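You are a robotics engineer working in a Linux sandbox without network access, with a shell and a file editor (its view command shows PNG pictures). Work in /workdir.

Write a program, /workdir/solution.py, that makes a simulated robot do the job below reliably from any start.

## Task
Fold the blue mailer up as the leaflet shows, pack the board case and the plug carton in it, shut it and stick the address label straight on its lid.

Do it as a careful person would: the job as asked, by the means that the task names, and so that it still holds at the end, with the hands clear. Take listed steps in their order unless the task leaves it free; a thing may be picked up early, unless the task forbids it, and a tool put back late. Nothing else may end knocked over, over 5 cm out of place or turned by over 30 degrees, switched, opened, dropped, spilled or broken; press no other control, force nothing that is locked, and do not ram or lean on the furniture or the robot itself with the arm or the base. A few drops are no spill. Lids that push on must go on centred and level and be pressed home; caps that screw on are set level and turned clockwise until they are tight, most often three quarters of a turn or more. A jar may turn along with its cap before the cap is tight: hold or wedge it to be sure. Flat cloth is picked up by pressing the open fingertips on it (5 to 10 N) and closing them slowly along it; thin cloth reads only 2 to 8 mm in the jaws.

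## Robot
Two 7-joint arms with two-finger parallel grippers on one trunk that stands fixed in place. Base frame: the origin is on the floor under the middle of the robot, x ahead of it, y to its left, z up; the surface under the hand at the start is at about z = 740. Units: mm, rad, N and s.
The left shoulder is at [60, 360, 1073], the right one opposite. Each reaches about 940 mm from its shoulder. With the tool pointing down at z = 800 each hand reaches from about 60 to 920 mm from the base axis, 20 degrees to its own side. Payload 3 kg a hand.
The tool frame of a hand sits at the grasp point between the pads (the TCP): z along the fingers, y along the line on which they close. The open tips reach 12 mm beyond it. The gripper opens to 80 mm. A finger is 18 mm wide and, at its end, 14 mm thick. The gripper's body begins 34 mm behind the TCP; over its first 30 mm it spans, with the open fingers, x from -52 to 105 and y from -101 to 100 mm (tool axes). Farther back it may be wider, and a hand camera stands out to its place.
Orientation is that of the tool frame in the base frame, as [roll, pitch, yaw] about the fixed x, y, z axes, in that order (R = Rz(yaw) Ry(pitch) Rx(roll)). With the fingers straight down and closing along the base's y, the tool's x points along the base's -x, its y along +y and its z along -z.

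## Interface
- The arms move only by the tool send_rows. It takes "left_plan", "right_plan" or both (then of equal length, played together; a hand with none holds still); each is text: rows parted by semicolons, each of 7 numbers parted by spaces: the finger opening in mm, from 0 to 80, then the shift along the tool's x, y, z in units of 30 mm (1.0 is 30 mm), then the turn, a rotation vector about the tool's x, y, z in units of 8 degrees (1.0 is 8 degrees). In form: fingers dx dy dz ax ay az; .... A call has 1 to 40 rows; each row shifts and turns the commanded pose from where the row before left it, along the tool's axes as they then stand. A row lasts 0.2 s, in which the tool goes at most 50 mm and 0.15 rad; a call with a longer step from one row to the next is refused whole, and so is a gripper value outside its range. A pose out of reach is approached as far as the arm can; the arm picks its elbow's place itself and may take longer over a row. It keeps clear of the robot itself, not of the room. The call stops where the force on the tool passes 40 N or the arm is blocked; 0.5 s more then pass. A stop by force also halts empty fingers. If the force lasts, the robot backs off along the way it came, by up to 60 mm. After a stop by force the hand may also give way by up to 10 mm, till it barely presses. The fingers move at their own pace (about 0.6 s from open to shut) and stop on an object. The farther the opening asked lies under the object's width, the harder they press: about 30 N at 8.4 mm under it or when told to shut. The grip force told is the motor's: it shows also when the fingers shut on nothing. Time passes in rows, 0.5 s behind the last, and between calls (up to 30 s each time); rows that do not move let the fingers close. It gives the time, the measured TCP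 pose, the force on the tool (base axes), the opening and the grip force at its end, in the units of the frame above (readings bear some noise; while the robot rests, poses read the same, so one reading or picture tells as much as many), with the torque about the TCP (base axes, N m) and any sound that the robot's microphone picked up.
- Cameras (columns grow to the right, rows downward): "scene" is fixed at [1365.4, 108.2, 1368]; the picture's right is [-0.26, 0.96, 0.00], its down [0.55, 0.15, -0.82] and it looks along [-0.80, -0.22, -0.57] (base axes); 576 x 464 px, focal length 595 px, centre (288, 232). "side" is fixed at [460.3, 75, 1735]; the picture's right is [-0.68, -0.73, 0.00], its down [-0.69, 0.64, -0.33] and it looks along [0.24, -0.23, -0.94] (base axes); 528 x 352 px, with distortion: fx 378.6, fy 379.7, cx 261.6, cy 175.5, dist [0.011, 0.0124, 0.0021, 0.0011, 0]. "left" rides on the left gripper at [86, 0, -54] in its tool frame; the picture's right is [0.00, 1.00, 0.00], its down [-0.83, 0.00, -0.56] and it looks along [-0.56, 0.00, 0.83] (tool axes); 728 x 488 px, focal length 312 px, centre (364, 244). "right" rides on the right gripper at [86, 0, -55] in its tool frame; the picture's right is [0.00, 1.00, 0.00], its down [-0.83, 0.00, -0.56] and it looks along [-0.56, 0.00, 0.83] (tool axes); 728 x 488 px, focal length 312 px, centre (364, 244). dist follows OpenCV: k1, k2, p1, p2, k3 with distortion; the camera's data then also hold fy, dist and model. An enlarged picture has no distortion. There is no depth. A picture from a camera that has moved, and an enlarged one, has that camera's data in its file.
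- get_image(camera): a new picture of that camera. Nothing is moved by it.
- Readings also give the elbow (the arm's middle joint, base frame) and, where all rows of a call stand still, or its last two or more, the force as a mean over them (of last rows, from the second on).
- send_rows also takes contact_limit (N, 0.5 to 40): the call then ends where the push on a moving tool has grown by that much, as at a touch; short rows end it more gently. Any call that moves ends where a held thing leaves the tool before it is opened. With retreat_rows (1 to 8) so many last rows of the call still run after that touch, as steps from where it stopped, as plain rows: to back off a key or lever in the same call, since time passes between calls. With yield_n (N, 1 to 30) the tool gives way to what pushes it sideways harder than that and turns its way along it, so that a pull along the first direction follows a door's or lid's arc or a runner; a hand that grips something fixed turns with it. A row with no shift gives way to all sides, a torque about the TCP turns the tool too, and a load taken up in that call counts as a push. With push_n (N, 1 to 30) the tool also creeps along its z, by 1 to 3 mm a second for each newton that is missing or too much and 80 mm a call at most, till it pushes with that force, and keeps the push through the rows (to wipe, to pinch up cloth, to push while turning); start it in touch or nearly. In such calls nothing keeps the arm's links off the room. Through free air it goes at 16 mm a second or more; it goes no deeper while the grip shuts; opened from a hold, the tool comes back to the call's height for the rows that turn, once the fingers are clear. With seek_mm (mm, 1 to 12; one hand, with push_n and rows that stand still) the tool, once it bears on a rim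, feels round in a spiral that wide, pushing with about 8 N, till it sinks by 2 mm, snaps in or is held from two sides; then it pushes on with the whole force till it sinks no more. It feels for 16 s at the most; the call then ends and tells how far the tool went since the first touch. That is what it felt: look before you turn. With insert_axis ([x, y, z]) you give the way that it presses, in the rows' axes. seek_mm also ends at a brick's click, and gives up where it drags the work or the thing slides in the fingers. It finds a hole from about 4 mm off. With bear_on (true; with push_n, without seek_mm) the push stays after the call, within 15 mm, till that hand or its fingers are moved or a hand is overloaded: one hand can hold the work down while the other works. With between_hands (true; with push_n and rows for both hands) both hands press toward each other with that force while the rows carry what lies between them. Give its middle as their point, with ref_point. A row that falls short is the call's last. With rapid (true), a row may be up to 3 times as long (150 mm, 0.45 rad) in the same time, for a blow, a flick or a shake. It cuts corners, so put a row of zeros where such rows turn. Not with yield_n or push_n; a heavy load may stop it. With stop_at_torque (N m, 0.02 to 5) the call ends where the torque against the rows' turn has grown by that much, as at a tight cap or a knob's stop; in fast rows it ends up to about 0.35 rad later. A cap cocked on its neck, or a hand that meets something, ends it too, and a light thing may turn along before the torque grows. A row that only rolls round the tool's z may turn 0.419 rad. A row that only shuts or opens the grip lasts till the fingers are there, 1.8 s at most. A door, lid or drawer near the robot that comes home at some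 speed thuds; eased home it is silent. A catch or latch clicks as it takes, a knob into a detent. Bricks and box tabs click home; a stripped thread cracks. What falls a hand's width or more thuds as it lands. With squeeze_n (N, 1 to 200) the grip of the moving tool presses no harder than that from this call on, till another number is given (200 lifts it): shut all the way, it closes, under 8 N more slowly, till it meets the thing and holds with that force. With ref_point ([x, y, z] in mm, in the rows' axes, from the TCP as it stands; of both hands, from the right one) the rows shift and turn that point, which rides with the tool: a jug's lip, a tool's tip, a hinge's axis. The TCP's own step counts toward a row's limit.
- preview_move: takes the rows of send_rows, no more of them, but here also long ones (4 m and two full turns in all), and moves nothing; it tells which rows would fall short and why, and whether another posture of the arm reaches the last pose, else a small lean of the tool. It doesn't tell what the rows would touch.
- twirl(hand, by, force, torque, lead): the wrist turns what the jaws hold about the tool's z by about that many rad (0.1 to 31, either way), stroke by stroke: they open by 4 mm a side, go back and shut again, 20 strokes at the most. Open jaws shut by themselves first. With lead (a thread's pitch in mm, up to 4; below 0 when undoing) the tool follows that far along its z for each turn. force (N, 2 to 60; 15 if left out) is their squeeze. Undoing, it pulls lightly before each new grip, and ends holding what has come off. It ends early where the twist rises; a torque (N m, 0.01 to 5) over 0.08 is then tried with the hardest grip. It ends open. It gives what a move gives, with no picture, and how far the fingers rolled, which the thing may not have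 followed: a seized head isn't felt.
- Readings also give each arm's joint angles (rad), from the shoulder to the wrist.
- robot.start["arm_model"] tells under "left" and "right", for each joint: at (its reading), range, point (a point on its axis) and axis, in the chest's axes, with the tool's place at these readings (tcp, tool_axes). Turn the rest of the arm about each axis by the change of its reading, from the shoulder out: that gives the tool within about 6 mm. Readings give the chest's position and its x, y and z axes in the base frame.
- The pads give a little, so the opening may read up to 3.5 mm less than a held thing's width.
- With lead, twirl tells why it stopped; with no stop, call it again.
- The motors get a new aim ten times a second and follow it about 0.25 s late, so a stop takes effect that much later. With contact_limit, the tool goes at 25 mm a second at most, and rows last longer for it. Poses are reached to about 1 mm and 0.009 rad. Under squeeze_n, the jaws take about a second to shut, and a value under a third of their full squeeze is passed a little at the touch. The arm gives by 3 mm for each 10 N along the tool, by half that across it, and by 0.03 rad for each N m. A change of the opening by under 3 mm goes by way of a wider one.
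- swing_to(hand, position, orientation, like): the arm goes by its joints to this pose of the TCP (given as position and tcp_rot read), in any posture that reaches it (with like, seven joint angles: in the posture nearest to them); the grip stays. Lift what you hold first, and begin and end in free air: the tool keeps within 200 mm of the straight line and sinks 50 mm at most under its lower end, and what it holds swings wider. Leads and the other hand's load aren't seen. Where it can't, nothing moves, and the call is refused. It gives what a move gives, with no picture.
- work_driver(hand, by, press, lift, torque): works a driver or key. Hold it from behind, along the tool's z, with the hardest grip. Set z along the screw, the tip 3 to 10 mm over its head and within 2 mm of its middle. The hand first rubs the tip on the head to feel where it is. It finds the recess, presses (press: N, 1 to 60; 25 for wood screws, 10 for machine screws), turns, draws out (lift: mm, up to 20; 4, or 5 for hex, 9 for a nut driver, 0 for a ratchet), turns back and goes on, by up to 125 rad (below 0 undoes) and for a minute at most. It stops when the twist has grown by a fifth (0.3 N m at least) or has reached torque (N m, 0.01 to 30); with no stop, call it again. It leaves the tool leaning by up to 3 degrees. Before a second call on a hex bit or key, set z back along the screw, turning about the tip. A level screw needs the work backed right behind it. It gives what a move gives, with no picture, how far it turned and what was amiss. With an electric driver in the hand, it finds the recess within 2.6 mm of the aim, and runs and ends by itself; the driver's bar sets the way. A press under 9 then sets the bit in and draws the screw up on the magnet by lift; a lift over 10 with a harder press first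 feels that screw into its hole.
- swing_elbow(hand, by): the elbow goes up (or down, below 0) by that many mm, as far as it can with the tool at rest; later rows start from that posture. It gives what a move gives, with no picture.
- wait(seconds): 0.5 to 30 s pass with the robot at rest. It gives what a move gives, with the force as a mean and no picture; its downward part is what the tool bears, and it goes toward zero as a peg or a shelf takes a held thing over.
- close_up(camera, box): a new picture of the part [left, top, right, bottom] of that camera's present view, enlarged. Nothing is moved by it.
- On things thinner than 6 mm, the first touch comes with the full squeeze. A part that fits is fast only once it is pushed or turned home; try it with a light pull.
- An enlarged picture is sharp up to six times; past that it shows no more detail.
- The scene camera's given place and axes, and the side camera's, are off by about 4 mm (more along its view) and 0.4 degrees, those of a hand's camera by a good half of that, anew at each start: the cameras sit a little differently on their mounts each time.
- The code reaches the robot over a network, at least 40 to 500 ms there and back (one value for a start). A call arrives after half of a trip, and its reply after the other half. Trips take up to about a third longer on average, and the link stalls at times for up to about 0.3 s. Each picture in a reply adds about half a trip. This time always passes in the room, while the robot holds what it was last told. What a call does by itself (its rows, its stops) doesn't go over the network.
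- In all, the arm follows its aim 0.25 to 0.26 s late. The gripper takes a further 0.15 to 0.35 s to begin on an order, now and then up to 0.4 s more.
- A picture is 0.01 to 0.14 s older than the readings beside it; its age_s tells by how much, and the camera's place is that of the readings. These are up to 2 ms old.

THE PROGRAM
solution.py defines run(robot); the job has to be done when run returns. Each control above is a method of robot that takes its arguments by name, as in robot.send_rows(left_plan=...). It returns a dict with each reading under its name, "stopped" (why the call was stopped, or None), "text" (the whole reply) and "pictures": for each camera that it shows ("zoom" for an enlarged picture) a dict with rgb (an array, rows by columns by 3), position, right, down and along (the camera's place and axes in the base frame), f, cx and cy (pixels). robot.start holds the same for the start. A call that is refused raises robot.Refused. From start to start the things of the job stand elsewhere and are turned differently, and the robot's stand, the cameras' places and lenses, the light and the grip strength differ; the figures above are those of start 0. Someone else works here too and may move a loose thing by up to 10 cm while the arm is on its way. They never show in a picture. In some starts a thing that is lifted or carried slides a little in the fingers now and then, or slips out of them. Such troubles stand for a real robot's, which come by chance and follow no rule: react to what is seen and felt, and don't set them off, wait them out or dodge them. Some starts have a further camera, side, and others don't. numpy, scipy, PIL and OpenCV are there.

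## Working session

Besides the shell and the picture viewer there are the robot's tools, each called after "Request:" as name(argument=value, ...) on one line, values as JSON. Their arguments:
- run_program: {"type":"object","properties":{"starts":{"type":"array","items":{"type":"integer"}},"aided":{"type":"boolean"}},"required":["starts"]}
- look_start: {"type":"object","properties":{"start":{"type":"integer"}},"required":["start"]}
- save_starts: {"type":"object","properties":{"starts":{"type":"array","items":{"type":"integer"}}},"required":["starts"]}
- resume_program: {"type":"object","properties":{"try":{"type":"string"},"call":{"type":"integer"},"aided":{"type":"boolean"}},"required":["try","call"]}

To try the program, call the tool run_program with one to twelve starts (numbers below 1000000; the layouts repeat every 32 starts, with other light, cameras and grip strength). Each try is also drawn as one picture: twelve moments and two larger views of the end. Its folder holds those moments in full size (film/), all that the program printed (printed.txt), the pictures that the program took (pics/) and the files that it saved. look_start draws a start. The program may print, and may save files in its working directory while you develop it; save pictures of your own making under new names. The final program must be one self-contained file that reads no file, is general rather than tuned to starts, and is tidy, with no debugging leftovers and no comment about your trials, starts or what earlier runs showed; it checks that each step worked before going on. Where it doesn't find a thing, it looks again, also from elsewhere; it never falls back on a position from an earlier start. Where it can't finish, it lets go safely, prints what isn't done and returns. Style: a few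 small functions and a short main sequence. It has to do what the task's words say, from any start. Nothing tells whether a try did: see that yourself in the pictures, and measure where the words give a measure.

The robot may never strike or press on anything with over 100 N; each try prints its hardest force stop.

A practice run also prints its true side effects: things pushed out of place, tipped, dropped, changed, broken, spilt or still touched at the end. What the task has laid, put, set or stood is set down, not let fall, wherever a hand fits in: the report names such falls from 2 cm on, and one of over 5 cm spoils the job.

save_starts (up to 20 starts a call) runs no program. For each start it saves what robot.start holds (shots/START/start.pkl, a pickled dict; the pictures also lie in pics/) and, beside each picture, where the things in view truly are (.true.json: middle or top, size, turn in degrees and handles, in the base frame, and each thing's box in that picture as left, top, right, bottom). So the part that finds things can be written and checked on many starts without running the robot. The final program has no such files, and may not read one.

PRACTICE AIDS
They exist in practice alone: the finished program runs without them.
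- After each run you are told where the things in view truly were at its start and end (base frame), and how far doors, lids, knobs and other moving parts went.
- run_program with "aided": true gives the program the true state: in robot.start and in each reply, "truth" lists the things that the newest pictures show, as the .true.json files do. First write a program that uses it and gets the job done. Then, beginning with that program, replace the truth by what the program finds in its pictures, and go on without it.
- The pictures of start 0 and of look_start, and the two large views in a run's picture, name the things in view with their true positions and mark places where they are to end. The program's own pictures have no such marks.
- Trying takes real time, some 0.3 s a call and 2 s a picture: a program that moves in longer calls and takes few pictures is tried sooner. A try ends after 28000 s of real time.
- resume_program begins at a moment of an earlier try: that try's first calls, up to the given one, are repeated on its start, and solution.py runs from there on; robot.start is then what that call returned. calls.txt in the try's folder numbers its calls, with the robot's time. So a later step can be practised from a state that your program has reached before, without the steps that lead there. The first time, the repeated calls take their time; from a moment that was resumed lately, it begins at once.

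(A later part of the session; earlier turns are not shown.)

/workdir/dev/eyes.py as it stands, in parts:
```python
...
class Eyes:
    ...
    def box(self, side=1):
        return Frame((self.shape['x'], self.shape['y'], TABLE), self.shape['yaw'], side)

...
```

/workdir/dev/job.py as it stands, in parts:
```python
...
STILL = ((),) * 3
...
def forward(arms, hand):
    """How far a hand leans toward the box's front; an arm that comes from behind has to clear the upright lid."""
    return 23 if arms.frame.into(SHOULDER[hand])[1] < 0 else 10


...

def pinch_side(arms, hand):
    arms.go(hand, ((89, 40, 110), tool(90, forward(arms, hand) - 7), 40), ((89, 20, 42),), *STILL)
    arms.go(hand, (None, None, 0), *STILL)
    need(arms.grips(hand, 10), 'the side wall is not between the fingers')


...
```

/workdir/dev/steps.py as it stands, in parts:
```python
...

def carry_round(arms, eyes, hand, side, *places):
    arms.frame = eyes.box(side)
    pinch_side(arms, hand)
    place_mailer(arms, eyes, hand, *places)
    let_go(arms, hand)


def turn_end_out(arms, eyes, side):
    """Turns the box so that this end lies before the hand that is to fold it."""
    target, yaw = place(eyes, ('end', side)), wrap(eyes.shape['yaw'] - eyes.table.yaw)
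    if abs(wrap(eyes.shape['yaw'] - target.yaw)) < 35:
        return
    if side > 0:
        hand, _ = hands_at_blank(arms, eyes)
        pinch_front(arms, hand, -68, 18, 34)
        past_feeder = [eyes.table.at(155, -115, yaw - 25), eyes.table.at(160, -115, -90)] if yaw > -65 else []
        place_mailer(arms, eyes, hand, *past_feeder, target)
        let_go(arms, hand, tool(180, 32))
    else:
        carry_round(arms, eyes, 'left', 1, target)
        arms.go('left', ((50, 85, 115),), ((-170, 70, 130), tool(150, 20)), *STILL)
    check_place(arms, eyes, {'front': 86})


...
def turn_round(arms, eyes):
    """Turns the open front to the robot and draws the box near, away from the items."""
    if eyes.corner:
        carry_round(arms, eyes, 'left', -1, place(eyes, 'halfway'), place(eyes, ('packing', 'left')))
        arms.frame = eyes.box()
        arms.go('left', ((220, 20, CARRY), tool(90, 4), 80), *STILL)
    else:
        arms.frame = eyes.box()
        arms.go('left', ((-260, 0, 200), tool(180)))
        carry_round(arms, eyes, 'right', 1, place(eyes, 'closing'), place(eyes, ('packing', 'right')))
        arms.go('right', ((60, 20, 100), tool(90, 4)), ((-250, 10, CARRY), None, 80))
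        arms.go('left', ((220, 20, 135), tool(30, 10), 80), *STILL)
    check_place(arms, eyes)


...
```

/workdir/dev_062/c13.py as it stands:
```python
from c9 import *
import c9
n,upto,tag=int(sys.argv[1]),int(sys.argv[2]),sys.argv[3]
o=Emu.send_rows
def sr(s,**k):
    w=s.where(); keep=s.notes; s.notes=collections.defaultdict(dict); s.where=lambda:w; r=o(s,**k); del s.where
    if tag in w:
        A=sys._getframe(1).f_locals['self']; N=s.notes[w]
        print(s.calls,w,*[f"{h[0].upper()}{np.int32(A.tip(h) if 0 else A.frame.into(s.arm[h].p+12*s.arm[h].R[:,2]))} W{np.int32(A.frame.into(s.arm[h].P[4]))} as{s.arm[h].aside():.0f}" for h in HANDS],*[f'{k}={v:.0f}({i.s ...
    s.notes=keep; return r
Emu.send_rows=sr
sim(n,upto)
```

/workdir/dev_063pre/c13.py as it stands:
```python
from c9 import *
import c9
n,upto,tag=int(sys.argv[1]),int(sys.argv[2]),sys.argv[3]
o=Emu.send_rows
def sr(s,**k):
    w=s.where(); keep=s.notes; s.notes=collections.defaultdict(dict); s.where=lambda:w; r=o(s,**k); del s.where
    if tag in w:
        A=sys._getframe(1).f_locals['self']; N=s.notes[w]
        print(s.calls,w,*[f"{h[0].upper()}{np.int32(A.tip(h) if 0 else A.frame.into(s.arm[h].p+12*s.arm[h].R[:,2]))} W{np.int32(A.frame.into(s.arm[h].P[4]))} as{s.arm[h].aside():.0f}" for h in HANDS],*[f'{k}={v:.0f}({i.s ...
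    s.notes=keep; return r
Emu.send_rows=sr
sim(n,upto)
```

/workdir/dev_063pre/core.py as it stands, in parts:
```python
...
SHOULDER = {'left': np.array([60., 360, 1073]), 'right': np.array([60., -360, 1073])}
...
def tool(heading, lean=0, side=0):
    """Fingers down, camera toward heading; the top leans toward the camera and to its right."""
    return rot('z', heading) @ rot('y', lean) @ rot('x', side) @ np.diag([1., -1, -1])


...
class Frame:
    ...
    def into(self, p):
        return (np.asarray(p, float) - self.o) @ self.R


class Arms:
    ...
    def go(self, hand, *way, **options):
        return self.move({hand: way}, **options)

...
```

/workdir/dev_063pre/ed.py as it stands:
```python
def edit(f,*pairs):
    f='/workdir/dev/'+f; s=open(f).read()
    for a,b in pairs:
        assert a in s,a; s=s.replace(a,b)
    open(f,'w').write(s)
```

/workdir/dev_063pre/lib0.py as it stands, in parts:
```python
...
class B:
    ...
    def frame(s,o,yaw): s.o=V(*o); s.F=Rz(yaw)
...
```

```bash
cd /workdir; cat dev/emu.py; cat dev/c9.py; cat dev/c13.py; cat dev/em; cat dev/c8.py
```

```text
"""Kinematic stand-in for the robot: follows rows exactly, notes reach, joint margins and clearances."""
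import sys,collections; sys.path.insert(0,'/workdir/dev')
from clear import *
from scipy.spatial.distance import cdist
RANGE=np.array([[-2.86,2.86],[-1.73,1.73],[-2.86,2.86],[0.105,3.04],[-2.86,2.86],[-0.576,3.124],[-3.648,2.077]])
CH=vec(0,0,1073.2)
def rod(v): return cv2.Rodrigues(v)[0]
def rv(R): return Rotation.from_matrix(R).as_rotvec()
class Arm:
    def __init__(s,m,q):
        s.ax,s.pt,s.at,s.tcp,s.Rt=np.array(m['axis'],float),np.array(m['point'],float),np.array(m['at'],float),vec(*m['tcp']),np.array(m['tool_axes'],float).T
        s.ax/=np.linalg.norm(s.ax,axis=1,keepdims=True); s.Rt=Rotation.from_matrix(s.Rt).as_matrix()
        s.q=np.array(q,float); s.fk(); s.cp,s.cR,s.g=s.p.copy(),s.R.copy(),80.
    def fk(s):
        R=np.eye(3); t=np.zeros(3); P=[];A=[]
        for a,p,d in zip(s.ax,s.pt,s.q-s.at):
            P.append(R@p+t+CH); A.append(R@a); Q=rod(a*d); t=t+R@(p-Q@p); R=R@Q
        s.P,s.A,s.R,s.p=np.array(P),np.array(A),R@s.Rt,R@s.tcp+t+CH
    def aside(s):
        c=np.cross(s.P[4]-s.P[0],UP); return (s.P[3]-s.P[0])@c/np.linalg.norm(c)
    def err(s):
        E=s.cR@s.R.T; return np.r_[(s.cp-s.p)/300,cv2.Rodrigues(E)[0].ravel()]
    def jac(s): return np.vstack([np.cross(s.A,s.p-s.P).T/300,s.A.T])
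    def solve(s,n=12):
        for _ in range(n):
            e=s.err()
            if np.linalg.norm(e)<1e-3: break
            J=s.jac(); dq=J.T@np.linalg.solve(J@J.T+4e-4*np.eye(6),e)
            hit=(s.q+dq<RANGE[:,0])|(s.q+dq>RANGE[:,1])
            if hit.any(): J=J*~hit; dq=J.T@np.linalg.solve(J@J.T+4e-4*np.eye(6),e)
            s.q=np.clip(s.q+dq/max(1,abs(dq).max()/.3),*RANGE.T); s.fk()
        return np.linalg.norm(s.err())*300
    def swing(s):
        for _ in range(60):
            n=np.linalg.svd(s.jac())[2][-1]; dz=sum(n[i]*np.cross(s.A[i],s.P[3]-s.P[i])[2] for i in range(3))
            if abs(dz)<25: break
            q=s.q.copy(); z=s.P[3,2]; s.q=s.q+.05*n*np.sign(dz); s.fk(); s.solve()
            if s.margin().min()<.05 or s.P[3,2]<z: s.q=q; s.fk(); break
    def margin(s): return np.minimum(s.q-RANGE[:,0],RANGE[:,1]-s.q)
    def caps(s):
        z=s.R[:,2]; tip=s.p+TIP*z; c=tip-222*z; W,E,a=s.P[4],s.P[3],s.A[5]*-np.sign(s.pt[0,1]); f=(E-W)/np.linalg.norm(E-W); x,y=s.R[:,0],s.R[:,1]
        f5=s.A[4]*np.sign(s.A[4]@f)
        return [('wrist',W-5*a,W+80*a,54),('l6',c+20*z,c-40*z,48),('fore',W+90*a,W+70*a+180*f5,38),('fore2',W+200*f5,E,58),('elbow',E-60*s.A[3],E+60*s.A[3],60),('base',s.P[1]-330*UP,s.P[1]-100*UP,75),('shoulder',s.P[1]-68*s.A[1],s.P[1]+68*s.A[1],62),('upper',s.P[1],E,60),('l7',c+60*z,c+35*z,44),
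                ('palm',tip-66*z-82*y,tip-66*z+82*y,20),('palm',tip-92*z-82*y,tip-92*z+82*y,20),('cam',tip-76*z-36*x,tip-76*z+90*x,18),
                ('fing',tip-9*z+(7+s.g/2)*y,tip-46*z+(10+s.g/2)*y,9),('fing',tip-9*z-(7+s.g/2)*y,tip-46*z-(10+s.g/2)*y,9)]
    def balls(s):
        C=s.caps(); k=np.linspace(0,1,7)[:,None]
        return [c[0] for c in C for _ in k],np.vstack([a+k*(b-a) for _,a,b,_ in C]),np.repeat([c[3] for c in C],7)
def between(A,B):
    n,P,r=A; m,Q,t=B; D=cdist(P,Q)-r[:,None]-t; i,j=np.unravel_index(D.argmin(),D.shape); return D[i,j],n[i],m[j]
def boxd(P,c,size,yaw):
    q=np.abs((P-c)@rot('z',yaw))-np.array(size)/2
class Emu:
    class Refused(Exception): pass
    def __init__(s,n):
        d,s.T=load(n); s.arm={h:Arm(d['arm_model'][h],d[h+'_joint angles']) for h in HANDS}; s.t=0; s.calls=0
        s.notes=collections.defaultdict(dict); s.start={**d,**s.reply()}; s.card=None; s.times=collections.Counter()
        lab=s.T['address label']
        s.T.setdefault('label feeder',dict(centre=vec(*lab['centre'][:2],777)+rot('z',lab['yaw'])@vec(0,41,0),size=[120,118,75],yaw=lab['yaw']))
    def reply(s):
        r=dict(time=s.t,stopped=None,text='',heard=None)
        for h,a in s.arm.items():
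            r.update({h+'_position':a.p,h+'_tcp_rot':Rotation.from_matrix(a.R).as_euler('xyz'),h+'_wrist_force':np.zeros(3),h+'_grip_width':a.g,h+'_elbow':a.P[3],h+'_joint angles':a.q.copy()})
        return r
    def where(s):
        f=sys._getframe(2); tags=[]
        while f and f.f_code.co_name!='run':
            if f.f_code.co_name not in('move','play','go','<lambda>','<listcomp>','<dictcomp>','send_rows','bear','press','raise_elbow','check','wait','<module>'): tags.append(f.f_code.co_name)
            f=f.f_back
        return '<'.join(tags[:2])
    def note(s,w,key,v,info=''):
        if v<s.notes[w].get(key,(1e9,))[0]: s.notes[w][key]=(v,info)
    def check(s,w,moving):
        B={h:a.balls() for h,a in s.arm.items()}; d,i,j=between(B['left'],B['right']); s.note(w,'arms',d,f'{i}/{j}#{s.calls}')
        for h in moving:
            n,P,r=B[h]; a=s.arm[h]; m=a.margin(); s.note(w,'joint',m.min()*100,f'{h[0]}q{m.argmin()+1}#{s.calls}')
            def put(key,D): s.note(w,key,(D-r).min(),f'{h[0]}.{n[(D-r).argmin()]}#{s.calls}')
            for k in('label feeder','address label','board case','plug carton'):
                if t:=s.T.get(k): put(k.split()[1],boxd(P,vec(*t['centre']),t['size'],t['yaw']))
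            put('table',P[:,2]-740+np.array([x in('fing','base') for x in n])*99)
            if L:=s.T.get('leaflet'):
                q=(P-vec(*L['centre'][:2],740))@rot('z',L['yaw']+180); wd,ht=L['size'][1:]; ln=np.hypot(wd,ht); u=q-vec(0,wd/2,0)
                along,off=u@vec(0,-wd,ht)/ln,u@vec(0,ht,wd)/ln
                put('leaflet',np.sqrt(np.maximum(abs(q[:,0])-210,0)**2+np.maximum(along-ln,0)**2+np.maximum(off,0)**2))
            if s.card is not None and (C:=s.card()) is not None:
                D=cdist(P,C).min(1); put('card',D+np.array([x in('fing','palm','cam') for x in n])*999); put('cardh',D+np.array([x not in('palm','cam') for x in n])*999)
    def send_rows(s,**k):
        plans={h:np.array([[float(x) for x in r.split()] for r in k[h+'_plan'].split(';')]) for h in HANDS if h+'_plan' in k}; w=s.where(); s.calls+=1
        n=len(next(iter(plans.values())))
        for i in range(n):
            moving=[]
            for h,rows in plans.items():
                a,r=s.arm[h],rows[i]; a.g=r[0]
                assert np.linalg.norm(r[1:4])*30<=50.01 and np.linalg.norm(r[4:])*8<=8.6,(w,r)
                if abs(r[1:]).max()>1e-4:
                    a.cp=a.cp+a.cR@r[1:4]*30; a.cR=a.cR@rod(np.radians(r[4:]*8)); q=a.q.copy(); s.note(w,'reach',-a.solve(),f'{h[0]}#{s.calls}'); moving.append(h)
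                    s.note(w,'jump',-abs(a.q-q).max()*100,f'{h[0]}q{abs(a.q-q).argmax()+1}#{s.calls}')
            if moving: s.check(w,moving)
        s.t+=.2*n+.85; s.times[w.split('<')[0]]+=.2*n+.85; return s.reply()
    def wait(s,seconds): s.t+=seconds; s.times['wait']+=seconds; return s.reply()
    def swing_elbow(s,hand,by):
        s.arm[hand].swing(); s.calls+=1; s.t+=1.5; s.times['elbow']+=1.5; s.check(s.where(),[hand]); return s.reply()

LIMIT=dict(arms=40,joint=12,reach=-2,jump=-45,feeder=12,label=10,case=8,carton=8,leaflet=12,table=5,card=15,cardh=6)
def report(e,all=False,skip=()):
    out=[]
    for w,n in e.notes.items():
        bad=[f'{k}={v:.0f}({i})' for k,(v,i) in n.items() if (v<LIMIT[k] or (all and k in('arms','joint'))) and (w.split('<')[0],k) not in skip]
        if bad: out.append(w+': '+' '.join(bad))
    return out
def load_code(*files):
    G={}
    for f in files: exec(compile(open(f'/workdir/dev/{f}.py').read(),f,'exec'),G)
    G['Arms'].bear=lambda *a,**k:True; G['nudge']=lambda *a,**k:True
    return G
from emu import *
import model
from scipy.spatial import cKDTree
G=load_code('core','eyes','job','steps'); Frame=G['Frame']
NAMES={'F':'front','B':'back','L':'lid','T':'flap'}
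for n,s in(('l',1),('r',-1)): NAMES.update({'ef'+n:('front ear',s),'eb'+n:('back ear',s),'w'+n:('wing',s),'O'+n:('side',s),'T'+n:('rim',s),'I'+n:('lining',s)})
EDGE={14:((314,131),45.5),21:((410,120),0),27:((276,305),45)}
def sim(n,upto=99,all=False):
    e=Emu(n); T=e.T; cache={}
    def fr(k): return Frame((*T[k]['centre'][:2],740),T[k]['yaw']%360-180)
    class Fake(G['Eyes']):
        def look(s): e.t+=2; return []
        def find_blank(s,v): f=fr('blue mailer'); s.shape={**dict.fromkeys(G['PANELS'],0.),'x':f.o[0],'y':f.o[1],'yaw':np.float64(f.yaw)}; return True
        def find_mailer(s,v,ex):
            s.shape.update(ex)
            if ex.get('lid')==58: s.n=getattr(s,'n',0)+1; s.shape.update(lid=[0,50,72][s.n],flap=[0,62,98][s.n])
            return True
        def find(s,v,name,near,within,ground=None):
            if ground==G['BLUE']: return Frame(near,s.shape['yaw'])
            return fr(name) if name in T else None
    def table_edge(v,label):
        if n in EDGE: return Frame((*EDGE[n][0],740),EDGE[n][1])
        F=fr('leaflet'); return Frame(F.out((F.into(label.o)[0],553,0)),F.yaw)
    G['table_edge']=table_edge
    if n in EDGE: E=table_edge(0,0); T['leaflet']=dict(centre=E.out((285,-553,133)),yaw=E.yaw+180,size=[420,192,266])
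    a=G['Arms'](e); eyes=Fake(e); held=set()
    held={}
    def width(h):
        if a.aim[h][2]: held.pop(h,0); return a.aim[h][2]
        f=sys._getframe(2)
        if f.f_code.co_name in('pinch_front','pinch_side'): held[h]=3.5 if f.f_code.co_name[-1]=='t' else 10
        return 45 if f.f_code.co_name=='take' or sys._getframe(1).f_code.co_name=='take' else held.get(h,0)
    a.width=width; g0=a.grips; a.grips=lambda h,t:t>30 or abs(width(h)-t)<2
    def card():
        if not eyes.shape or e.where().startswith(('raise_back','swing_lid','crease_flap','tuck_flap','press_lid','raise_front','lift_edge')): return None
        key=tuple(eyes.shape[v] for v in NAMES.values())
        if key not in cache: cache[key]=np.vstack(list(model.box(**dict(zip(NAMES,key))).values()))[::5]
        if e.where().startswith('slide'):
            h=min(HANDS,key=lambda h:a.aim[h][0][2]); m=e.arm[h]
            if 'grip' not in cache: b=eyes.box(); cache['grip']=(b.out(cache[key])-m.p)@m.R
            return cache['grip']@m.R.T+m.p
        cache.pop('grip',0); return eyes.box().out(cache[key])
    e.card=card; orig={k:G[k] for k in('draw_nearer','take','lock_side','peel_label')}
    def draw(arms,hand,spot,end,*r):
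        k=min(('board case','plug carton'),key=lambda k:np.linalg.norm(fr(k).o-spot) if k in T else 1e9); t=T.pop(k); orig['draw_nearer'](arms,hand,spot,end,*r); T[k]={**t,'centre':[*end[:2],748]}
    def take(arms,hand,item):
        T.pop(min(('board case','plug carton'),key=lambda k:np.linalg.norm(fr(k).o-item.o) if k in T else 1e9)); e.used.append(hand[0]); orig['take'](arms,hand,item)
    def lock(arms,hand): orig['lock_side'](arms,hand); arms.clicks=2
    def peel(arms,hand): T.pop('address label'); orig['peel_label'](arms,hand)
    G.update(draw_nearer=draw,take=take,lock_side=lock,peel_label=peel); e.used=[]; out=[]
    try:
        for name,step,*d in G['STEPS'][:upto]:
            e.notes.clear(); step(a,eyes,*d)
            out+=[f"  {step.__name__}{d[-1] if d else ''} "+r.replace('<'+step.__name__,'') for r in report(e,all,SKIP)]
    except G['Trouble'] as t: out.append(f'  TROUBLE {step.__name__} {t}')
    finally: G.update(orig)
    print(f'== {n} t{e.t:.0f} calls {e.calls}',e.used,*out,sep='\n' if out else ' ',flush=True); return e
SKIP={(w,'card') for w in('fold_ears','raise_side')}|{('lay_label','arms')}|{(w,'arms') for w in('fold_ears','straddle','lock_side')}|{(w,'cardh') for w in('fold_ears','raise_side','straddle','lock_side','fold_wing','put_in','hold_wall_down','tuck_flap','press_lid')}
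if __name__=='__main__':
    for n in sys.argv[1:]: e=n.isdigit() and sim(int(n))
    if len(sys.argv)==2: print({k:round(v) for k,v in e.times.items()})
from c9 import *
import c9,re
n,upto,tag=int(sys.argv[1]),int(sys.argv[2]),sys.argv[3]
o=Emu.send_rows
def sr(s,**k):
    w=s.where(); keep=s.notes; s.notes=collections.defaultdict(dict); s.where=lambda:w; r=o(s,**k); del s.where
    if re.search(tag,w) and s.calls>=int((sys.argv+[0])[4]):
        A=sys._getframe(1).f_locals['self']; N=s.notes[w]
        print(s.calls,w,*[f"{h[0].upper()}{np.int32(A.tip(h) if 0 else A.frame.into(s.arm[h].p+12*s.arm[h].R[:,2]))} q{np.round(s.arm[h].q,1).tolist()}".replace(', ',' ') for h in HANDS if h+'_plan' in k],*[f'{k}={v:.0f}({i.split("#")[0]})' for k,(v,i) in N.items() if v<LIMIT[k]])
    s.notes=keep; return r
Emu.send_rows=sr
sim(n,upto)
#!/bin/bash
# em N... : emulate starts on two cores, one line each
export OMP_NUM_THREADS=1 OPENBLAS_NUM_THREADS=1; cd /workdir/dev
printf '%s\n' "$@" | xargs -P2 -I{} sh -c 'python3 ${C:-c9}.py {} {}x 2>&1 > /tmp/em_{}.txt'
for n in "$@"; do cat /tmp/em_$n.txt | grep -v "turn_ears_in1 pinch_front<hold_front: card=-\?[0-9](l.wrist#[0-9]*)$" | cut -c1-130 | tr -d '\n' | sed 's/  */ /g; s/<[a-z_]*//g' | cut -c1-${W:-700}; done
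from clear import *
for s in range(32):
    d,T=load(s); L=T.get('leaflet'); 
    if not L: F=Frame((0,0,740),0); t='noleaf'
    else:
        F=Frame((*L['centre'][:2],740),L['yaw']%360-180); F=Frame(F.out((0,553,0)),F.yaw); t=f"{F.o[0]:.0f},{F.o[1]:.0f}/{F.yaw:.0f}"
    f=lambda n:'%4.0f %4.0f /%4.0f'%(*F.into(T[n]['centre'])[:2],(T[n]['yaw']-F.yaw)%360-180)
    print(f'{s:2d} {t:12s} M',f('blue mailer'),' L',f('address label'),' C',f('board case'),' P',f('plug carton'),' sh',np.int32(F.into(SHOULDER['left'])[:2]),np.int32(F.into(SHOULDER['right'])[:2]))
```

```bash
cd /workdir; time W=1500 dev/em 0 15 16 6; echo; cd dev; python3 c8.py
```

```text
== 0 t1010 calls 324['r', 'r'] fold_front lift_edge: arms=34(cam/wrist#18) fold_front raise_front: arms=9(palm/palm#26) table=1(l.palm#26) turn_ears_in1 slide: card=4(l.wrist#47) turn_ears_in1 let_go: card=11(l.wrist#48)
== 15 t1036 calls 342['r', 'r'] fold_front lift_edge: arms=17(cam/wrist#18) fold_front raise_front: arms=9(palm/palm#26) table=1(l.palm#26) turn_ears_in1 fold_ears: feeder=10(r.fing#54) pack40 fetch: joint=7(rq7#204) pack40 draw_nearer: joint=8(rq7#205)
== 16 t1007 calls 328['r', 'l'] fold_front crease_back: arms=26(cam/wrist#18) fold_front lift_edge: arms=-1(cam/wrist#17) fold_front raise_front: arms=9(palm/palm#25) table=1(l.palm#25) fold_back raise_back: label=9(l.palm#30) roll_side1 raise_side: joint=0(rq7#67) roll_side1 let_go: card=12(l.wrist#98) shut_lid crease_flap: arms=8(wrist/wrist#269)
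== 6 t1002 calls 324['r', 'l'] fold_front raise_front: arms=9(palm/palm#28) table=1(l.palm#28) roll_side-1 raise_side: joint=2(lq7#126)

 0 695,120/0    M  -76 -162 /   9  L -275 -332 /   8  C  215 -381 / -81  P  142 -262 /   3  sh [-635  240] [-635 -480]
 1 676,127/0    M -117 -121 /  -7  L -310 -320 /  -7  C  149 -366 /  89  P   40 -369 / -96  sh [-616  233] [-616 -487]
 2 645,120/0    M  -59 -153 /  19  L -293 -308 /  10  C  199 -367 /  49  P  204  -52 / -27  sh [-585  240] [-585 -480]
 3 652,121/0    M  -59 -127 / -15  L -274 -324 /  -5  C  181 -337 / 167  P  195 -106 / 104  sh [-592  239] [-592 -481]
 4 645,120/0    M  -16 -142 / -20  L -292 -260 /  -1  C  148 -352 / -52  P  165  -45 /-138  sh [-585  240] [-585 -480]
 5 645,120/0    M  -36 -142 /  19  L -279 -337 /  -1  C  193 -385 /  49  P  192 -209 /  69  sh [-585  240] [-585 -480]
 6 645,120/0    M  -14 -146 / -22  L -296 -303 /   3  C  145 -344 / -67  P  198  -85 / 101  sh [-585  240] [-585 -480]
 7 657,68/0     M  -72 -142 /  -4  L -292 -314 /   4  C  156 -302 /  53  P  186  -54 /  23  sh [-597  292] [-597 -428]
 8 645,120/0    M  -26 -116 /   2  L -283 -291 /  14  C  165 -341 /  55  P  187 -227 / 132  sh [-585  240] [-585 -480]
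 9 645,20/0     M  -27 -159 /  -7  L -294 -319 /  -2  C  182 -278 /-133  P  211  -67 / 110  sh [-585  340] [-585 -380]
10 687,122/1    M  -51 -134 /  -7  L -295 -340 /   1  C  137 -343 / -71  P  214 -251 /  20  sh [-623  248] [-635 -470]
11 645,120/0    M  -70 -136 /  12  L -280 -328 /  14  C  129 -363 /   4  P  146 -210 / 160  sh [-585  240] [-585 -480]
12 645,120/0    M  -58  -84 /  -3  L -285 -324 /   1  C  185 -370 / -65  P  154 -234 /-153  sh [-585  240] [-585 -480]
13 665,128/1    M  -45 -104 / -15  L -312 -317 /   7  C  147 -366 /-178  P  163  -56 / 113  sh [-601  242] [-613 -477]
14 noleaf       M  583  178 /  39  L  550 -103 /  35  C  877  153 / -76  P  848  287 / 148  sh [ 60 360] [  60 -360]
15 645,120/0    M  -29 -117 /  25  L -264 -294 / -18  C  196 -287 /  79  P  217 -177 /  94  sh [-585  240] [-585 -480]
16 627,28/1     M  -62 -167 /   3  L -274 -263 /  -4  C  201 -319 /-119  P  203  -72 / -35  sh [-561  341] [-574 -377]
17 618,74/1     M  -27 -170 /  -8  L -274 -274 /   3  C  216 -326 /  12  P  182  -68 / -40  sh [-553  295] [-565 -424]
18 432,531/46   M  -61 -159 /   4  L -284 -269 /  -3  C  217 -258 /-178  P  219  -82 / -92  sh [-381  148] [-899 -351]
19 645,120/0    M  -40 -101 / -11  L -274 -315 /  10  C  205 -270 /  -8  P  191  -41 /   8  sh [-585  240] [-585 -480]
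20 658,119/0    M  -30 -174 / -16  L -269 -281 / -22  C  173 -313 /   1  P  162  -70 / -24  sh [-598  241] [-598 -479]
21 noleaf       M  644   22 /   1  L  410 -192 /   3  C  871 -254 /  25  P  886  -96 /-152  sh [ 60 360] [  60 -360]
22 645,120/0    M  -43 -105 /  19  L -285 -329 /   6  C  206 -274 / 113  P  199 -157 / 119  sh [-585  240] [-585 -480]
23 662,122/0    M  -90 -102 /  12  L -304 -328 /   9  C  127 -319 /  38  P  174 -178 /   5  sh [-602  238] [-602 -482]
24 653,71/-1    M  -62 -167 /  17  L -239 -317 /  17  C  205 -323 / 118  P  189 -193 /-125  sh [-597  278] [-585 -441]
25 645,20/0     M  -49 -126 /  15  L -288 -266 /   4  C  169 -348 / 102  P  216  -88 / -69  sh [-585  340] [-585 -380]
26 645,120/0    M -105 -174 /  10  L -289 -317 /   5  C  183 -298 /   7  P  175  -58 /  23  sh [-585  240] [-585 -480]
27 noleaf       M  508  351 /  62  L  490   87 /  68  C  835  338 /  79  P  660  599 /  88  sh [ 60 360] [  60 -360]
28 670,125/1    M  -75 -152 /  -9  L -306 -254 /   3  C  103 -325 / 120  P  140  -74 / -74  sh [-606  245] [-618 -474]
29 710,120/0    M -119 -117 / -12  L -352 -293 /  -6  C   95 -274 / -56  P   79  -53 /-116  sh [-650  240] [-650 -480]
30 645,120/0    M  -69 -183 /-109  L -244 -315 / -17  C  156 -359 /-123  P  196 -180 / -28  sh [-585  240] [-585 -480]
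31 701,22/-1    M  -60 -122 /  18  L -283 -270 /   3  C  152 -342 / 132  P  212 -209 /-137  sh [-646  326] [-633 -393]
real	0m37.138s
user	1m5.934s
sys	0m0.635s
```

```bash
cd /workdir; W=2500 dev/em 14 18 27 30
```

```text
== 14 t1101 calls 380['l', 'l'] fold_front lift_edge: arms=25(cam/wrist#18) fold_front raise_front: arms=9(palm/palm#26) table=1(l.palm#26) turn_ears_in-1 slide: card=-8(l.wrist#100) turn_ears_in-1 let_go: card=-7(l.wrist#101) roll_side-1 raise_side: jump=-91(lq1#123) joint=6(lq7#123) turn_round let_go: arms=11(palm/palm#170) pack54 fetch: card=-5(l.wrist#175) pack54 draw_nearer: card=-16(l.fore#177) turn_wings_in fold_wing: feeder=-7(r.cam#268) shut_lid crease_flap: arms=19(wrist/wrist#302) shut_lid tuck_flap: arms=34(wrist/wrist#322)
== 18 t1085 calls 388['l', 'l'] fold_front crease_back: feeder=10(r.palm#12) fold_front raise_front: arms=18(palm/palm#27) table=1(l.palm#27) roll_side1 straddle: card=3(l.wrist#87) roll_side1 lock_side: card=-9(l.wrist#89) roll_side1 let_go: arms=40(shoulder/fore#108) roll_side1 roll_side: arms=31(shoulder/wrist#109) turn_ears_in-1 pinch_side: card=13(l.wrist#110) turn_ears_in-1 slide: card=-8(l.wrist#113) turn_ears_in-1 let_go: card=-3(l.wrist#114) turn_ears_in-1 fold_ears: joint=7(lq7#128) roll_side-1 raise_side: jump=-152(lq1#135) joint=3(lq7#135) turn_round slide: arms=-54(wrist/palm#185) joint=0(lq6#184) feeder=11(l.palm#185) turn_round let_go: arms=-62(wrist/palm#186) joint=0(lq6#186) feeder=11(l.palm#186) label=3(l.fing#186) turn_round turn_round: arms=24(wrist/wrist#187) joint=3(lq6#187) pack54 stand_by: reach=-60(l#189) jump=-51(lq3#189) joint=0(lq5#189) cardh=-3(l.palm#189) pack54 fetch: reach=-121(l#190) joint=0(lq5#190) pack54 take: reach=-119(l#194) joint=0(lq5#191) pack54 pack: reach=-110(l#195) joint=0(lq5#195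) pack54 put_in: joint=0(lq5#196) feeder=2(l.palm#203) card=-38(l.wrist#203) pack40 stand_by: reach=-68(l#207) joint=0(lq5#207) cardh=-6(l.palm#207) pack40 fetch: reach=-197(l#208) joint=0(lq5#208) pack40 take: reach=-192(l#210) jump=-79(lq3#210) joint=0(lq5#210) pack40 pack: reach=-110(l#214) joint=0(lq5#214) pack40 put_in: joint=0(lq5#215) card=-39(l.wrist#222) turn_wings_in grip_front: reach=-177(l#254) arms=32(wrist/l7#254) joint=0(lq7#254) turn_wings_in pinch_front: reach=-145(l#256) jump=-135(lq1#256) arms=23(wrist/l7#256) joint=0(lq5#256) card=-10(l.wri turn_wings_in fold_wing: reach=-357(l#230) jump=-89(lq5#230) arms=-35(palm/l6#248) joint=0(lq5#230) feeder=-7(r.cam#269) turn_wings_in let_go: reach=-32(l#270) joint=0(lq6#270) card=-9(l.wrist#270) turn_wings_in leave_front: reach=-114(l#272) joint=0(lq6#272) shut_lid grip_front: reach=-132(l#274) joint=0(lq6#274) shut_lid pinch_front: reach=-146(l#276) jump=-135(lq1#276) joint=0(lq5#276) card=-9(l.wrist#278) shut_lid slide: reach=-33(l#280) joint=0(lq6#280) card=-13(l.wrist#280) shut_lid let_go: reach=-53(l#281) joint=0(lq6#281) card=12(l.wrist#281) shut_lid leave_front: reach=-118(l#283) joint=0(lq6#283) shut_lid swing_lid: reach=-249(l#287) jump=-55(lq3#287) joint=0(lq6#287) shut_lid crease_flap: joint=1(lq5#303) shut_lid tuck_flap: joint=0(lq5#307) shut_lid press_lid: reach=-179(l#337) joint=0(lq5#330) stick_label stick_label: arms=13(shoulder/wrist#339) stick_label peel_labe
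== 27 t1069 calls 376['l', 'l'] fold_front lift_edge: arms=33(cam/wrist#17) fold_front raise_front: arms=18(palm/palm#25) table=1(l.palm#25) roll_side1 raise_side: carton=3(l.fing#73) roll_side1 straddle: card=10(l.wrist#82) roll_side1 lock_side: card=1(l.wrist#84) turn_ears_in-1 slide: card=-8(l.wrist#108) turn_ears_in-1 let_go: card=-4(l.wrist#109) roll_side-1 raise_side: jump=-119(lq1#130) joint=1(lq7#130) turn_round slide: arms=-36(wrist/palm#180) feeder=11(l.palm#180) turn_round let_go: arms=-41(wrist/palm#181) joint=8(lq6#181) turn_round turn_round: arms=17(wrist/wrist#182) joint=2(lq6#182) pack54 stand_by: reach=-75(l#183) joint=0(lq5#183) cardh=-7(l.palm#183) pack54 fetch: reach=-168(l#184) joint=0(lq5#184) cardh=-11(l.cam#184) pack54 take: reach=-170(l#186) joint=0(lq5#185) pack54 pack: reach=-155(l#189) joint=0(lq5#189) pack54 put_in: reach=-8(l#199) joint=0(lq5#190) card=-39(l.wrist#197) pack40 stand_by: reach=-71(l#201) joint=0(lq5#201) cardh=-4(l.palm#201) pack40 fetch: reach=-95(l#202) joint=0(lq5#202) pack40 take: reach=-92(l#206) joint=0(lq5#203) pack40 pack: reach=-88(l#207) joint=0(lq5#207) pack40 put_in: joint=0(lq5#208) card=-38(l.wrist#215) turn_wings_in grip_front: reach=-169(l#247) arms=39(wrist/l7#247) joint=0(lq7#247) turn_wings_in pinch_front: reach=-160(l#248) jump=-89(lq1#248) arms=13(wrist/wrist#248) joint=0(lq5#248) card=-1(l.wr turn_wings_in fold_wing: reach=-334(l#223) jump=-82(lq5#223) arms=-39(palm/l6#241) joint=0(lq5#223) feeder=-17(r.cam#261) label= turn_wings_in let_go: reach=-50(l#262) joint=0(lq7#262) card=5(l.wrist#262) turn_wings_in leave_front: reach=-119(l#264) joint=0(lq7#264) shut_lid grip_front: reach=-129(l#266) joint=0(lq7#266) shut_lid pinch_front: reach=-160(l#267) jump=-89(lq1#267) joint=0(lq5#267) card=-1(l.wrist#269) shut_lid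 slide: reach=-56(l#271) joint=0(lq7#271) card=-7(l.wrist#271) shut_lid let_go: reach=-75(l#272) joint=0(lq7#272) shut_lid leave_front: reach=-129(l#274) joint=0(lq7#274) shut_lid swing_lid: reach=-198(l#278) joint=0(lq7#278) shut_lid crease_flap: joint=0(lq5#294) shut_lid tuck_flap: joint=0(lq5#298) shut_lid press_lid: reach=-182(l#328) joint=0(lq5#321) stick_label lay_label: reach=-427(l#340) jump=-90(lq5#340) joint=0(lq5#340) stick_label rub_label: reach=-382(l#348) jump=-117(lq5#349) cardh=-19(l.palm#349)
== 30 t1119 calls 411['r', 'r'] fold_front raise_front: arms=9(palm/palm#24) table=1(r.palm#24) fold_back raise_back: arms=31(palm/wrist#32) joint=9(lq6#32) feeder=4(r.palm#29) card=-20(l.wrist#33) cardh=-14(l.cam#33) turn_ears_in1 pinch_front: joint=4(lq1#43) card=6(l.wrist#43) cardh=-15(l.palm#43) turn_ears_in1 slide: joint=8(lq1#47) roll_side1 let_go: joint=6(lq1#99) roll_side1 roll_side: joint=6(lq1#101) turn_ears_in-1 fold_ears: joint=0(lq1#120) roll_side-1 raise_side: joint=0(lq1#143) roll_side-1 straddle: joint=0(lq1#151) roll_side-1 lock_side: joint=0(lq1#168) turn_round turn_round: joint=2(lq1#206) pack54 stand_by: joint=1(lq1#207) pack40 fetch: joint=10(rq7#240) pack40 draw_nearer: joint=11(rq7#241) turn_wings_in grip_front: joint=0(lq1#290) turn_wings_in pinch_front: joint=1(lq1#292) turn_wings_in fold_wing: joint=0(lq1#283) turn_wings_in let_go: joint=1(lq1#306) shut_lid hold_wall_down: joint=5(lq1#312) shut_lid press_lid: joint=9(lq1#342) stick_label lay_label: joint=0(lq1#362) stick_label rub_label: joint=0(lq1#374)
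```

```bash
cd /workdir/dev; cat > /tmp/e1.py <<'E'
from ed import edit
edit('job.py',("return 23 if arms.frame.into(SHOULDER[hand])[1] < 0 else 10","return 23 if arms.frame.into(SHOULDER[hand])[1] < 0 else 14"),
("""def pinch_side(arms, hand):
    arms.go(hand, ((89, 40, 110), tool(90, forward(arms, hand) - 7), 40), ((89, 20, 42),), *STILL)""","""def pinch_side(arms, hand, lean):
    arms.go(hand, ((89, 40, 110), tool(90, lean), 40), ((89, 20, 42),), *STILL)"""))
edit('steps.py',("""def carry_round(arms, eyes, hand, side, *places):
    arms.frame = eyes.box(side)
    pinch_side(arms, hand)""","""def carry_round(arms, eyes, hand, side, lean, *places):
    arms.frame = eyes.box(side)
    pinch_side(arms, hand, lean)"""),
("carry_round(arms, eyes, 'left', 1, target)","carry_round(arms, eyes, 'left', 1, 12 if eyes.corner else 16, target)"),
("carry_round(arms, eyes, 'left', -1, place","carry_round(arms, eyes, 'left', -1, 2, place"),
("carry_round(arms, eyes, 'right', 1, place","carry_round(arms, eyes, 'right', 1, 16, place"))
E
PYTHONPATH=$PYTHONPATH:. python3 /tmp/e1.py; grep -n "def pinch_side" -A3 ../dev_062/job.py; cd ..; W=1600 dev/em 18 27
```

```text
191:def pinch_side(arms, hand):
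192-    arms.go(hand, ((89, 40, 110), tool(90, 16), 40), ((89, 20, 42),), *STILL)
193-    arms.go(hand, (None, None, 0), *STILL)
194-    need(arms.grips(hand, 10), 'the side wall is not between the fingers')
== 18 t1007 calls 335['l', 'l'] fold_front crease_back: feeder=10(r.palm#12) fold_front raise_front: arms=18(palm/palm#27) table=1(l.palm#27) roll_side1 straddle: card=8(l.wrist#86) roll_side1 lock_side: card=-2(l.wrist#87) roll_side1 let_go: arms=35(shoulder/fore#107) roll_side1 roll_side: arms=25(shoulder/wrist#108) turn_ears_in-1 slide: card=9(l.wrist#111) turn_ears_in-1 fold_ears: joint=4(lq7#127) roll_side-1 raise_side: jump=-152(lq1#134) joint=2(lq7#134) turn_round pinch_side: card=-9(l.wrist#179) turn_round slide: arms=31(wrist/palm#183) card=-9(l.wrist#181) turn_round let_go: arms=33(palm/palm#184) feeder=10(l.fing#184) pack54 put_in: feeder=2(l.palm#201) turn_wings_in grip_front: joint=8(lq4#240) turn_wings_in pinch_front: jump=-49(lq5#241) joint=9(lq4#241) turn_wings_in slide: arms=40(wrist/l6#226) turn_wings_in fold_wing: feeder=-7(r.cam#252) turn_wings_in let_go: jump=-52(lq5#253) joint=11(lq4#253) turn_wings_in leave_front: joint=12(lq4#254) shut_lid grip_front: joint=9(lq4#255) shut_lid pinch_front: jump=-78(lq3#257) joint=10(lq4#257) shut_lid tuck_flap: arms=31(wrist/wrist#288)
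== 27 t1002 calls 331['l', 'l'] fold_front lift_edge: arms=33(cam/wrist#17) fold_front raise_front: arms=18(palm/palm#25) table=1(l.palm#25) roll_side1 raise_side: carton=3(l.fing#73) roll_side1 straddle: card=13(l.wrist#82) roll_side1 lock_side: card=2(l.wrist#84) turn_ears_in-1 slide: card=9(l.wrist#107) roll_side-1 raise_side: jump=-105(lq1#130) joint=2(lq7#130) turn_round pinch_side: card=-9(l.wrist#175) turn_round slide: arms=26(wrist/palm#179) card=-9(l.wrist#177) turn_round let_go: arms=22(wrist/wrist#180) turn_wings_in fold_wing: feeder=-17(r.cam#248) label=10(r.cam#248) shut_lid swing_lid: arms=33(wrist/wrist#262) shut_lid crease_flap: arms=21(wrist/wrist#266) shut_lid tuck_flap: arms=21(wrist/wrist#283)
```

```bash
cd /workdir/dev; export OMP_NUM_THREADS=1 OPENBLAS_NUM_THREADS=1; python3 c13.py 18 8 'raise_side|fold_ears|turn_round|pinch_side|slide|let_go' 120 | cut -c1-190 | grep -v "lock_side" | head -40; python3 c13.py 27 11 'fold_wing' 230 | cut -c1-170
```

```text
120 fold_ears<turn_ears_in L[125 -34  30] q[-0.2 0.3 -0.2 2.7 1.1 0.7 -2.7]
121 fold_ears<turn_ears_in L[125 -16  33] q[-0.2 0.3 -0.2 2.6 1.1 0.8 -2.8]
122 fold_ears<turn_ears_in L[116  -8  35] q[-0.2 0.3 -0.2 2.6 0.9 0.7 -3.0]
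123 fold_ears<turn_ears_in L[102  -2  35] q[-0.2 0.3 -0.2 2.6 1.0 0.7 -3.2]
124 fold_ears<turn_ears_in L[82  1 32] q[-0.2 0.3 -0.1 2.6 1.0 0.6 -3.5]
125 fold_ears<turn_ears_in L[60 -2 31] q[-0.2 0.3 -0.1 2.6 0.9 0.7 -3.5] joint=12(lq7) cardh=3(l.cam)
126 fold_ears<turn_ears_in L[ 44 -11  31] q[-0.1 0.3 -0.1 2.5 0.8 0.8 -3.6] arms=32(palm/cam) joint=8(lq7) cardh=-2(l.cam)
127 fold_ears<turn_ears_in L[ 31 -25  30] q[-0.1 0.3 -0.1 2.5 0.7 0.8 -3.6] arms=27(palm/cam) joint=4(lq7) cardh=-8(l.cam)
128 fold_ears<turn_ears_in L[165  85  89] q[-0.1 0.3 -0.2 2.3 0.1 0.9 -3.3] arms=28(palm/cam) joint=6(lq7) cardh=-4(l.cam)
129 fold_ears<turn_ears_in L[155  87  29] q[-0.1 0.5 -0.2 2.3 0.1 0.8 -3.3]
130 fold_ears<turn_ears_in L[152  23  29] q[-0.1 0.3 -0.2 2.5 0.1 0.7 -3.3]
131 fold_ears<turn_ears_in L[118  25  29] q[-0.1 0.3 -0.2 2.5 0.1 0.7 -3.2]
132 fold_ears<turn_ears_in L[185  40 129] q[-0.1 0.0 -0.3 2.6 0.1 0.7 -2.7]
133 raise_side<roll_side R[-58  56  48] q[0.7 1.1 0.3 1.2 0.8 0.6 -1.7]
134 raise_side<roll_side L[232   6  22] q[-1.7 0.5 0.8 2.6 -0.2 0.4 -3.5] jump=-152(lq1) joint=2(lq7)
135 raise_side<roll_side L[216   5  22] q[-1.7 0.5 0.9 2.7 -0.2 0.3 -3.5] joint=11(lq7)
136 raise_side<roll_side L[207   5  22] q[-1.7 0.5 0.9 2.7 -0.2 0.3 -3.5] R[-52  56  40] q[0.8 1.1 0.1 1.1 0.7 0.7 -1.5]
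137 raise_side<roll_side L[170   5  63] q[-1.9 0.5 1.2 2.7 -0.0 0.4 -3.5] joint=11(lq7)
138 raise_side<roll_side L[105   5  82] q[-1.8 0.4 1.3 2.8 0.0 0.3 -3.4]
139 raise_side<roll_side L[99  2 75] q[-1.5 0.3 1.1 2.6 -0.1 0.6 -3.1]
141 raise_side<roll_side L[85  2 56] q[-1.2 0.4 0.9 2.5 -0.1 0.8 -3.0]
177 let_go<roll_side R[-91  67  98] q[0.8 1.0 0.1 1.3 0.7 0.7 -1.5]
179 pinch_side<carry_round L[89 20 42] q[-0.8 0.3 0.5 2.7 -0.5 0.3 -2.7] card=-9(l.wrist)
180 pinch_side<carry_round L[89 20 42] q[-0.8 0.3 0.5 2.7 -0.5 0.3 -2.7]
181 slide<place_mailer L[94 41 42] q[-0.4 0.2 0.3 2.8 -0.2 0.2 -1.4] card=-9(l.wrist)
182 slide<place_mailer L[89 19 42] q[-0.3 0.2 0.3 2.8 -0.2 0.2 -1.2]
183 slide<place_mailer L[89 20 42] q[0.5 0.3 -0.1 2.7 0.1 0.2 0.4] arms=31(wrist/palm)
184 let_go<carry_round L[ 89  33 111] q[0.6 -0.0 -0.3 2.8 -0.1 0.4 0.6] arms=33(palm/palm) feeder=10(l.fing)
185 turn_round<sim L[219  20  92] q[0.3 0.0 -0.8 2.8 0.1 0.2 -0.4]
== 18 t562 calls 185
[]
  fold_front raise_front: arms=18(palm/palm#28) table=1(l.palm#28)
230 fold_wing<turn_wings_in L[ 59 -47 118] q[-0.7 0.5 0.2 2.1 1.0 1.4 -2.6] cardh=-12(l.palm)
231 fold_wing<turn_wings_in L[ 56 -51 118] q[-0.7 0.5 0.2 2.1 1.0 1.4 -2.6] cardh=-7(l.palm)
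232 fold_wing<turn_wings_in L[ 54 -52 118] q[-0.7 0.5 0.2 2.1 1.0 1.4 -2.6] cardh=-6(l.palm)
233 fold_wing<turn_wings_in L[215 -20 150] q[-0.6 0.2 -0.0 2.2 0.5 1.0 -2.4] cardh=-12(l.palm)
239 fold_wing<turn_wings_in R[ 120 -100  117] q[0.4 1.0 0.4 1.3 1.4 0.7 -2.2] feeder=10(r.cam)
240 fold_wing<turn_wings_in R[ 86 -41 117] q[0.4 1.0 0.5 1.5 1.5 0.6 -2.4] feeder=6(r.cam) cardh=-2(r.palm)
241 fold_wing<turn_wings_in R[ 86 -41 117] q[0.4 1.0 0.5 1.5 1.5 0.6 -2.4]
242 fold_wing<turn_wings_in R[ 78 -42 117] q[0.4 1.0 0.5 1.4 1.5 0.6 -2.3] cardh=-10(r.palm)
243 fold_wing<turn_wings_in R[ 71 -42 117] q[0.4 1.0 0.5 1.4 1.5 0.6 -2.3] cardh=-15(r.palm)
244 fold_wing<turn_wings_in R[ 64 -44 117] q[0.5 1.0 0.5 1.4 1.5 0.6 -2.3] cardh=-15(r.palm)
245 fold_wing<turn_wings_in R[ 59 -47 117] q[0.5 1.0 0.5 1.3 1.5 0.6 -2.3] cardh=-12(r.palm)
246 fold_wing<turn_wings_in R[ 56 -51 117] q[0.5 1.1 0.5 1.3 1.5 0.6 -2.3] cardh=-7(r.palm)
247 fold_wing<turn_wings_in R[ 55 -51 117] q[0.5 1.1 0.5 1.3 1.4 0.6 -2.3] cardh=-7(r.palm)
248 fold_wing<turn_wings_in R[215 -19 150] q[0.7 0.5 0.1 1.9 0.7 0.5 -1.5] feeder=-17(r.cam) label=10(r.cam) cardh=-11(r.palm)
== 27 t778 calls 250
['l', 'l']
  fold_front raise_front: arms=18(palm/palm#26) table=1(l.palm#26)
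  roll_side1 raise_side: carton=3(l.fing#72)
```

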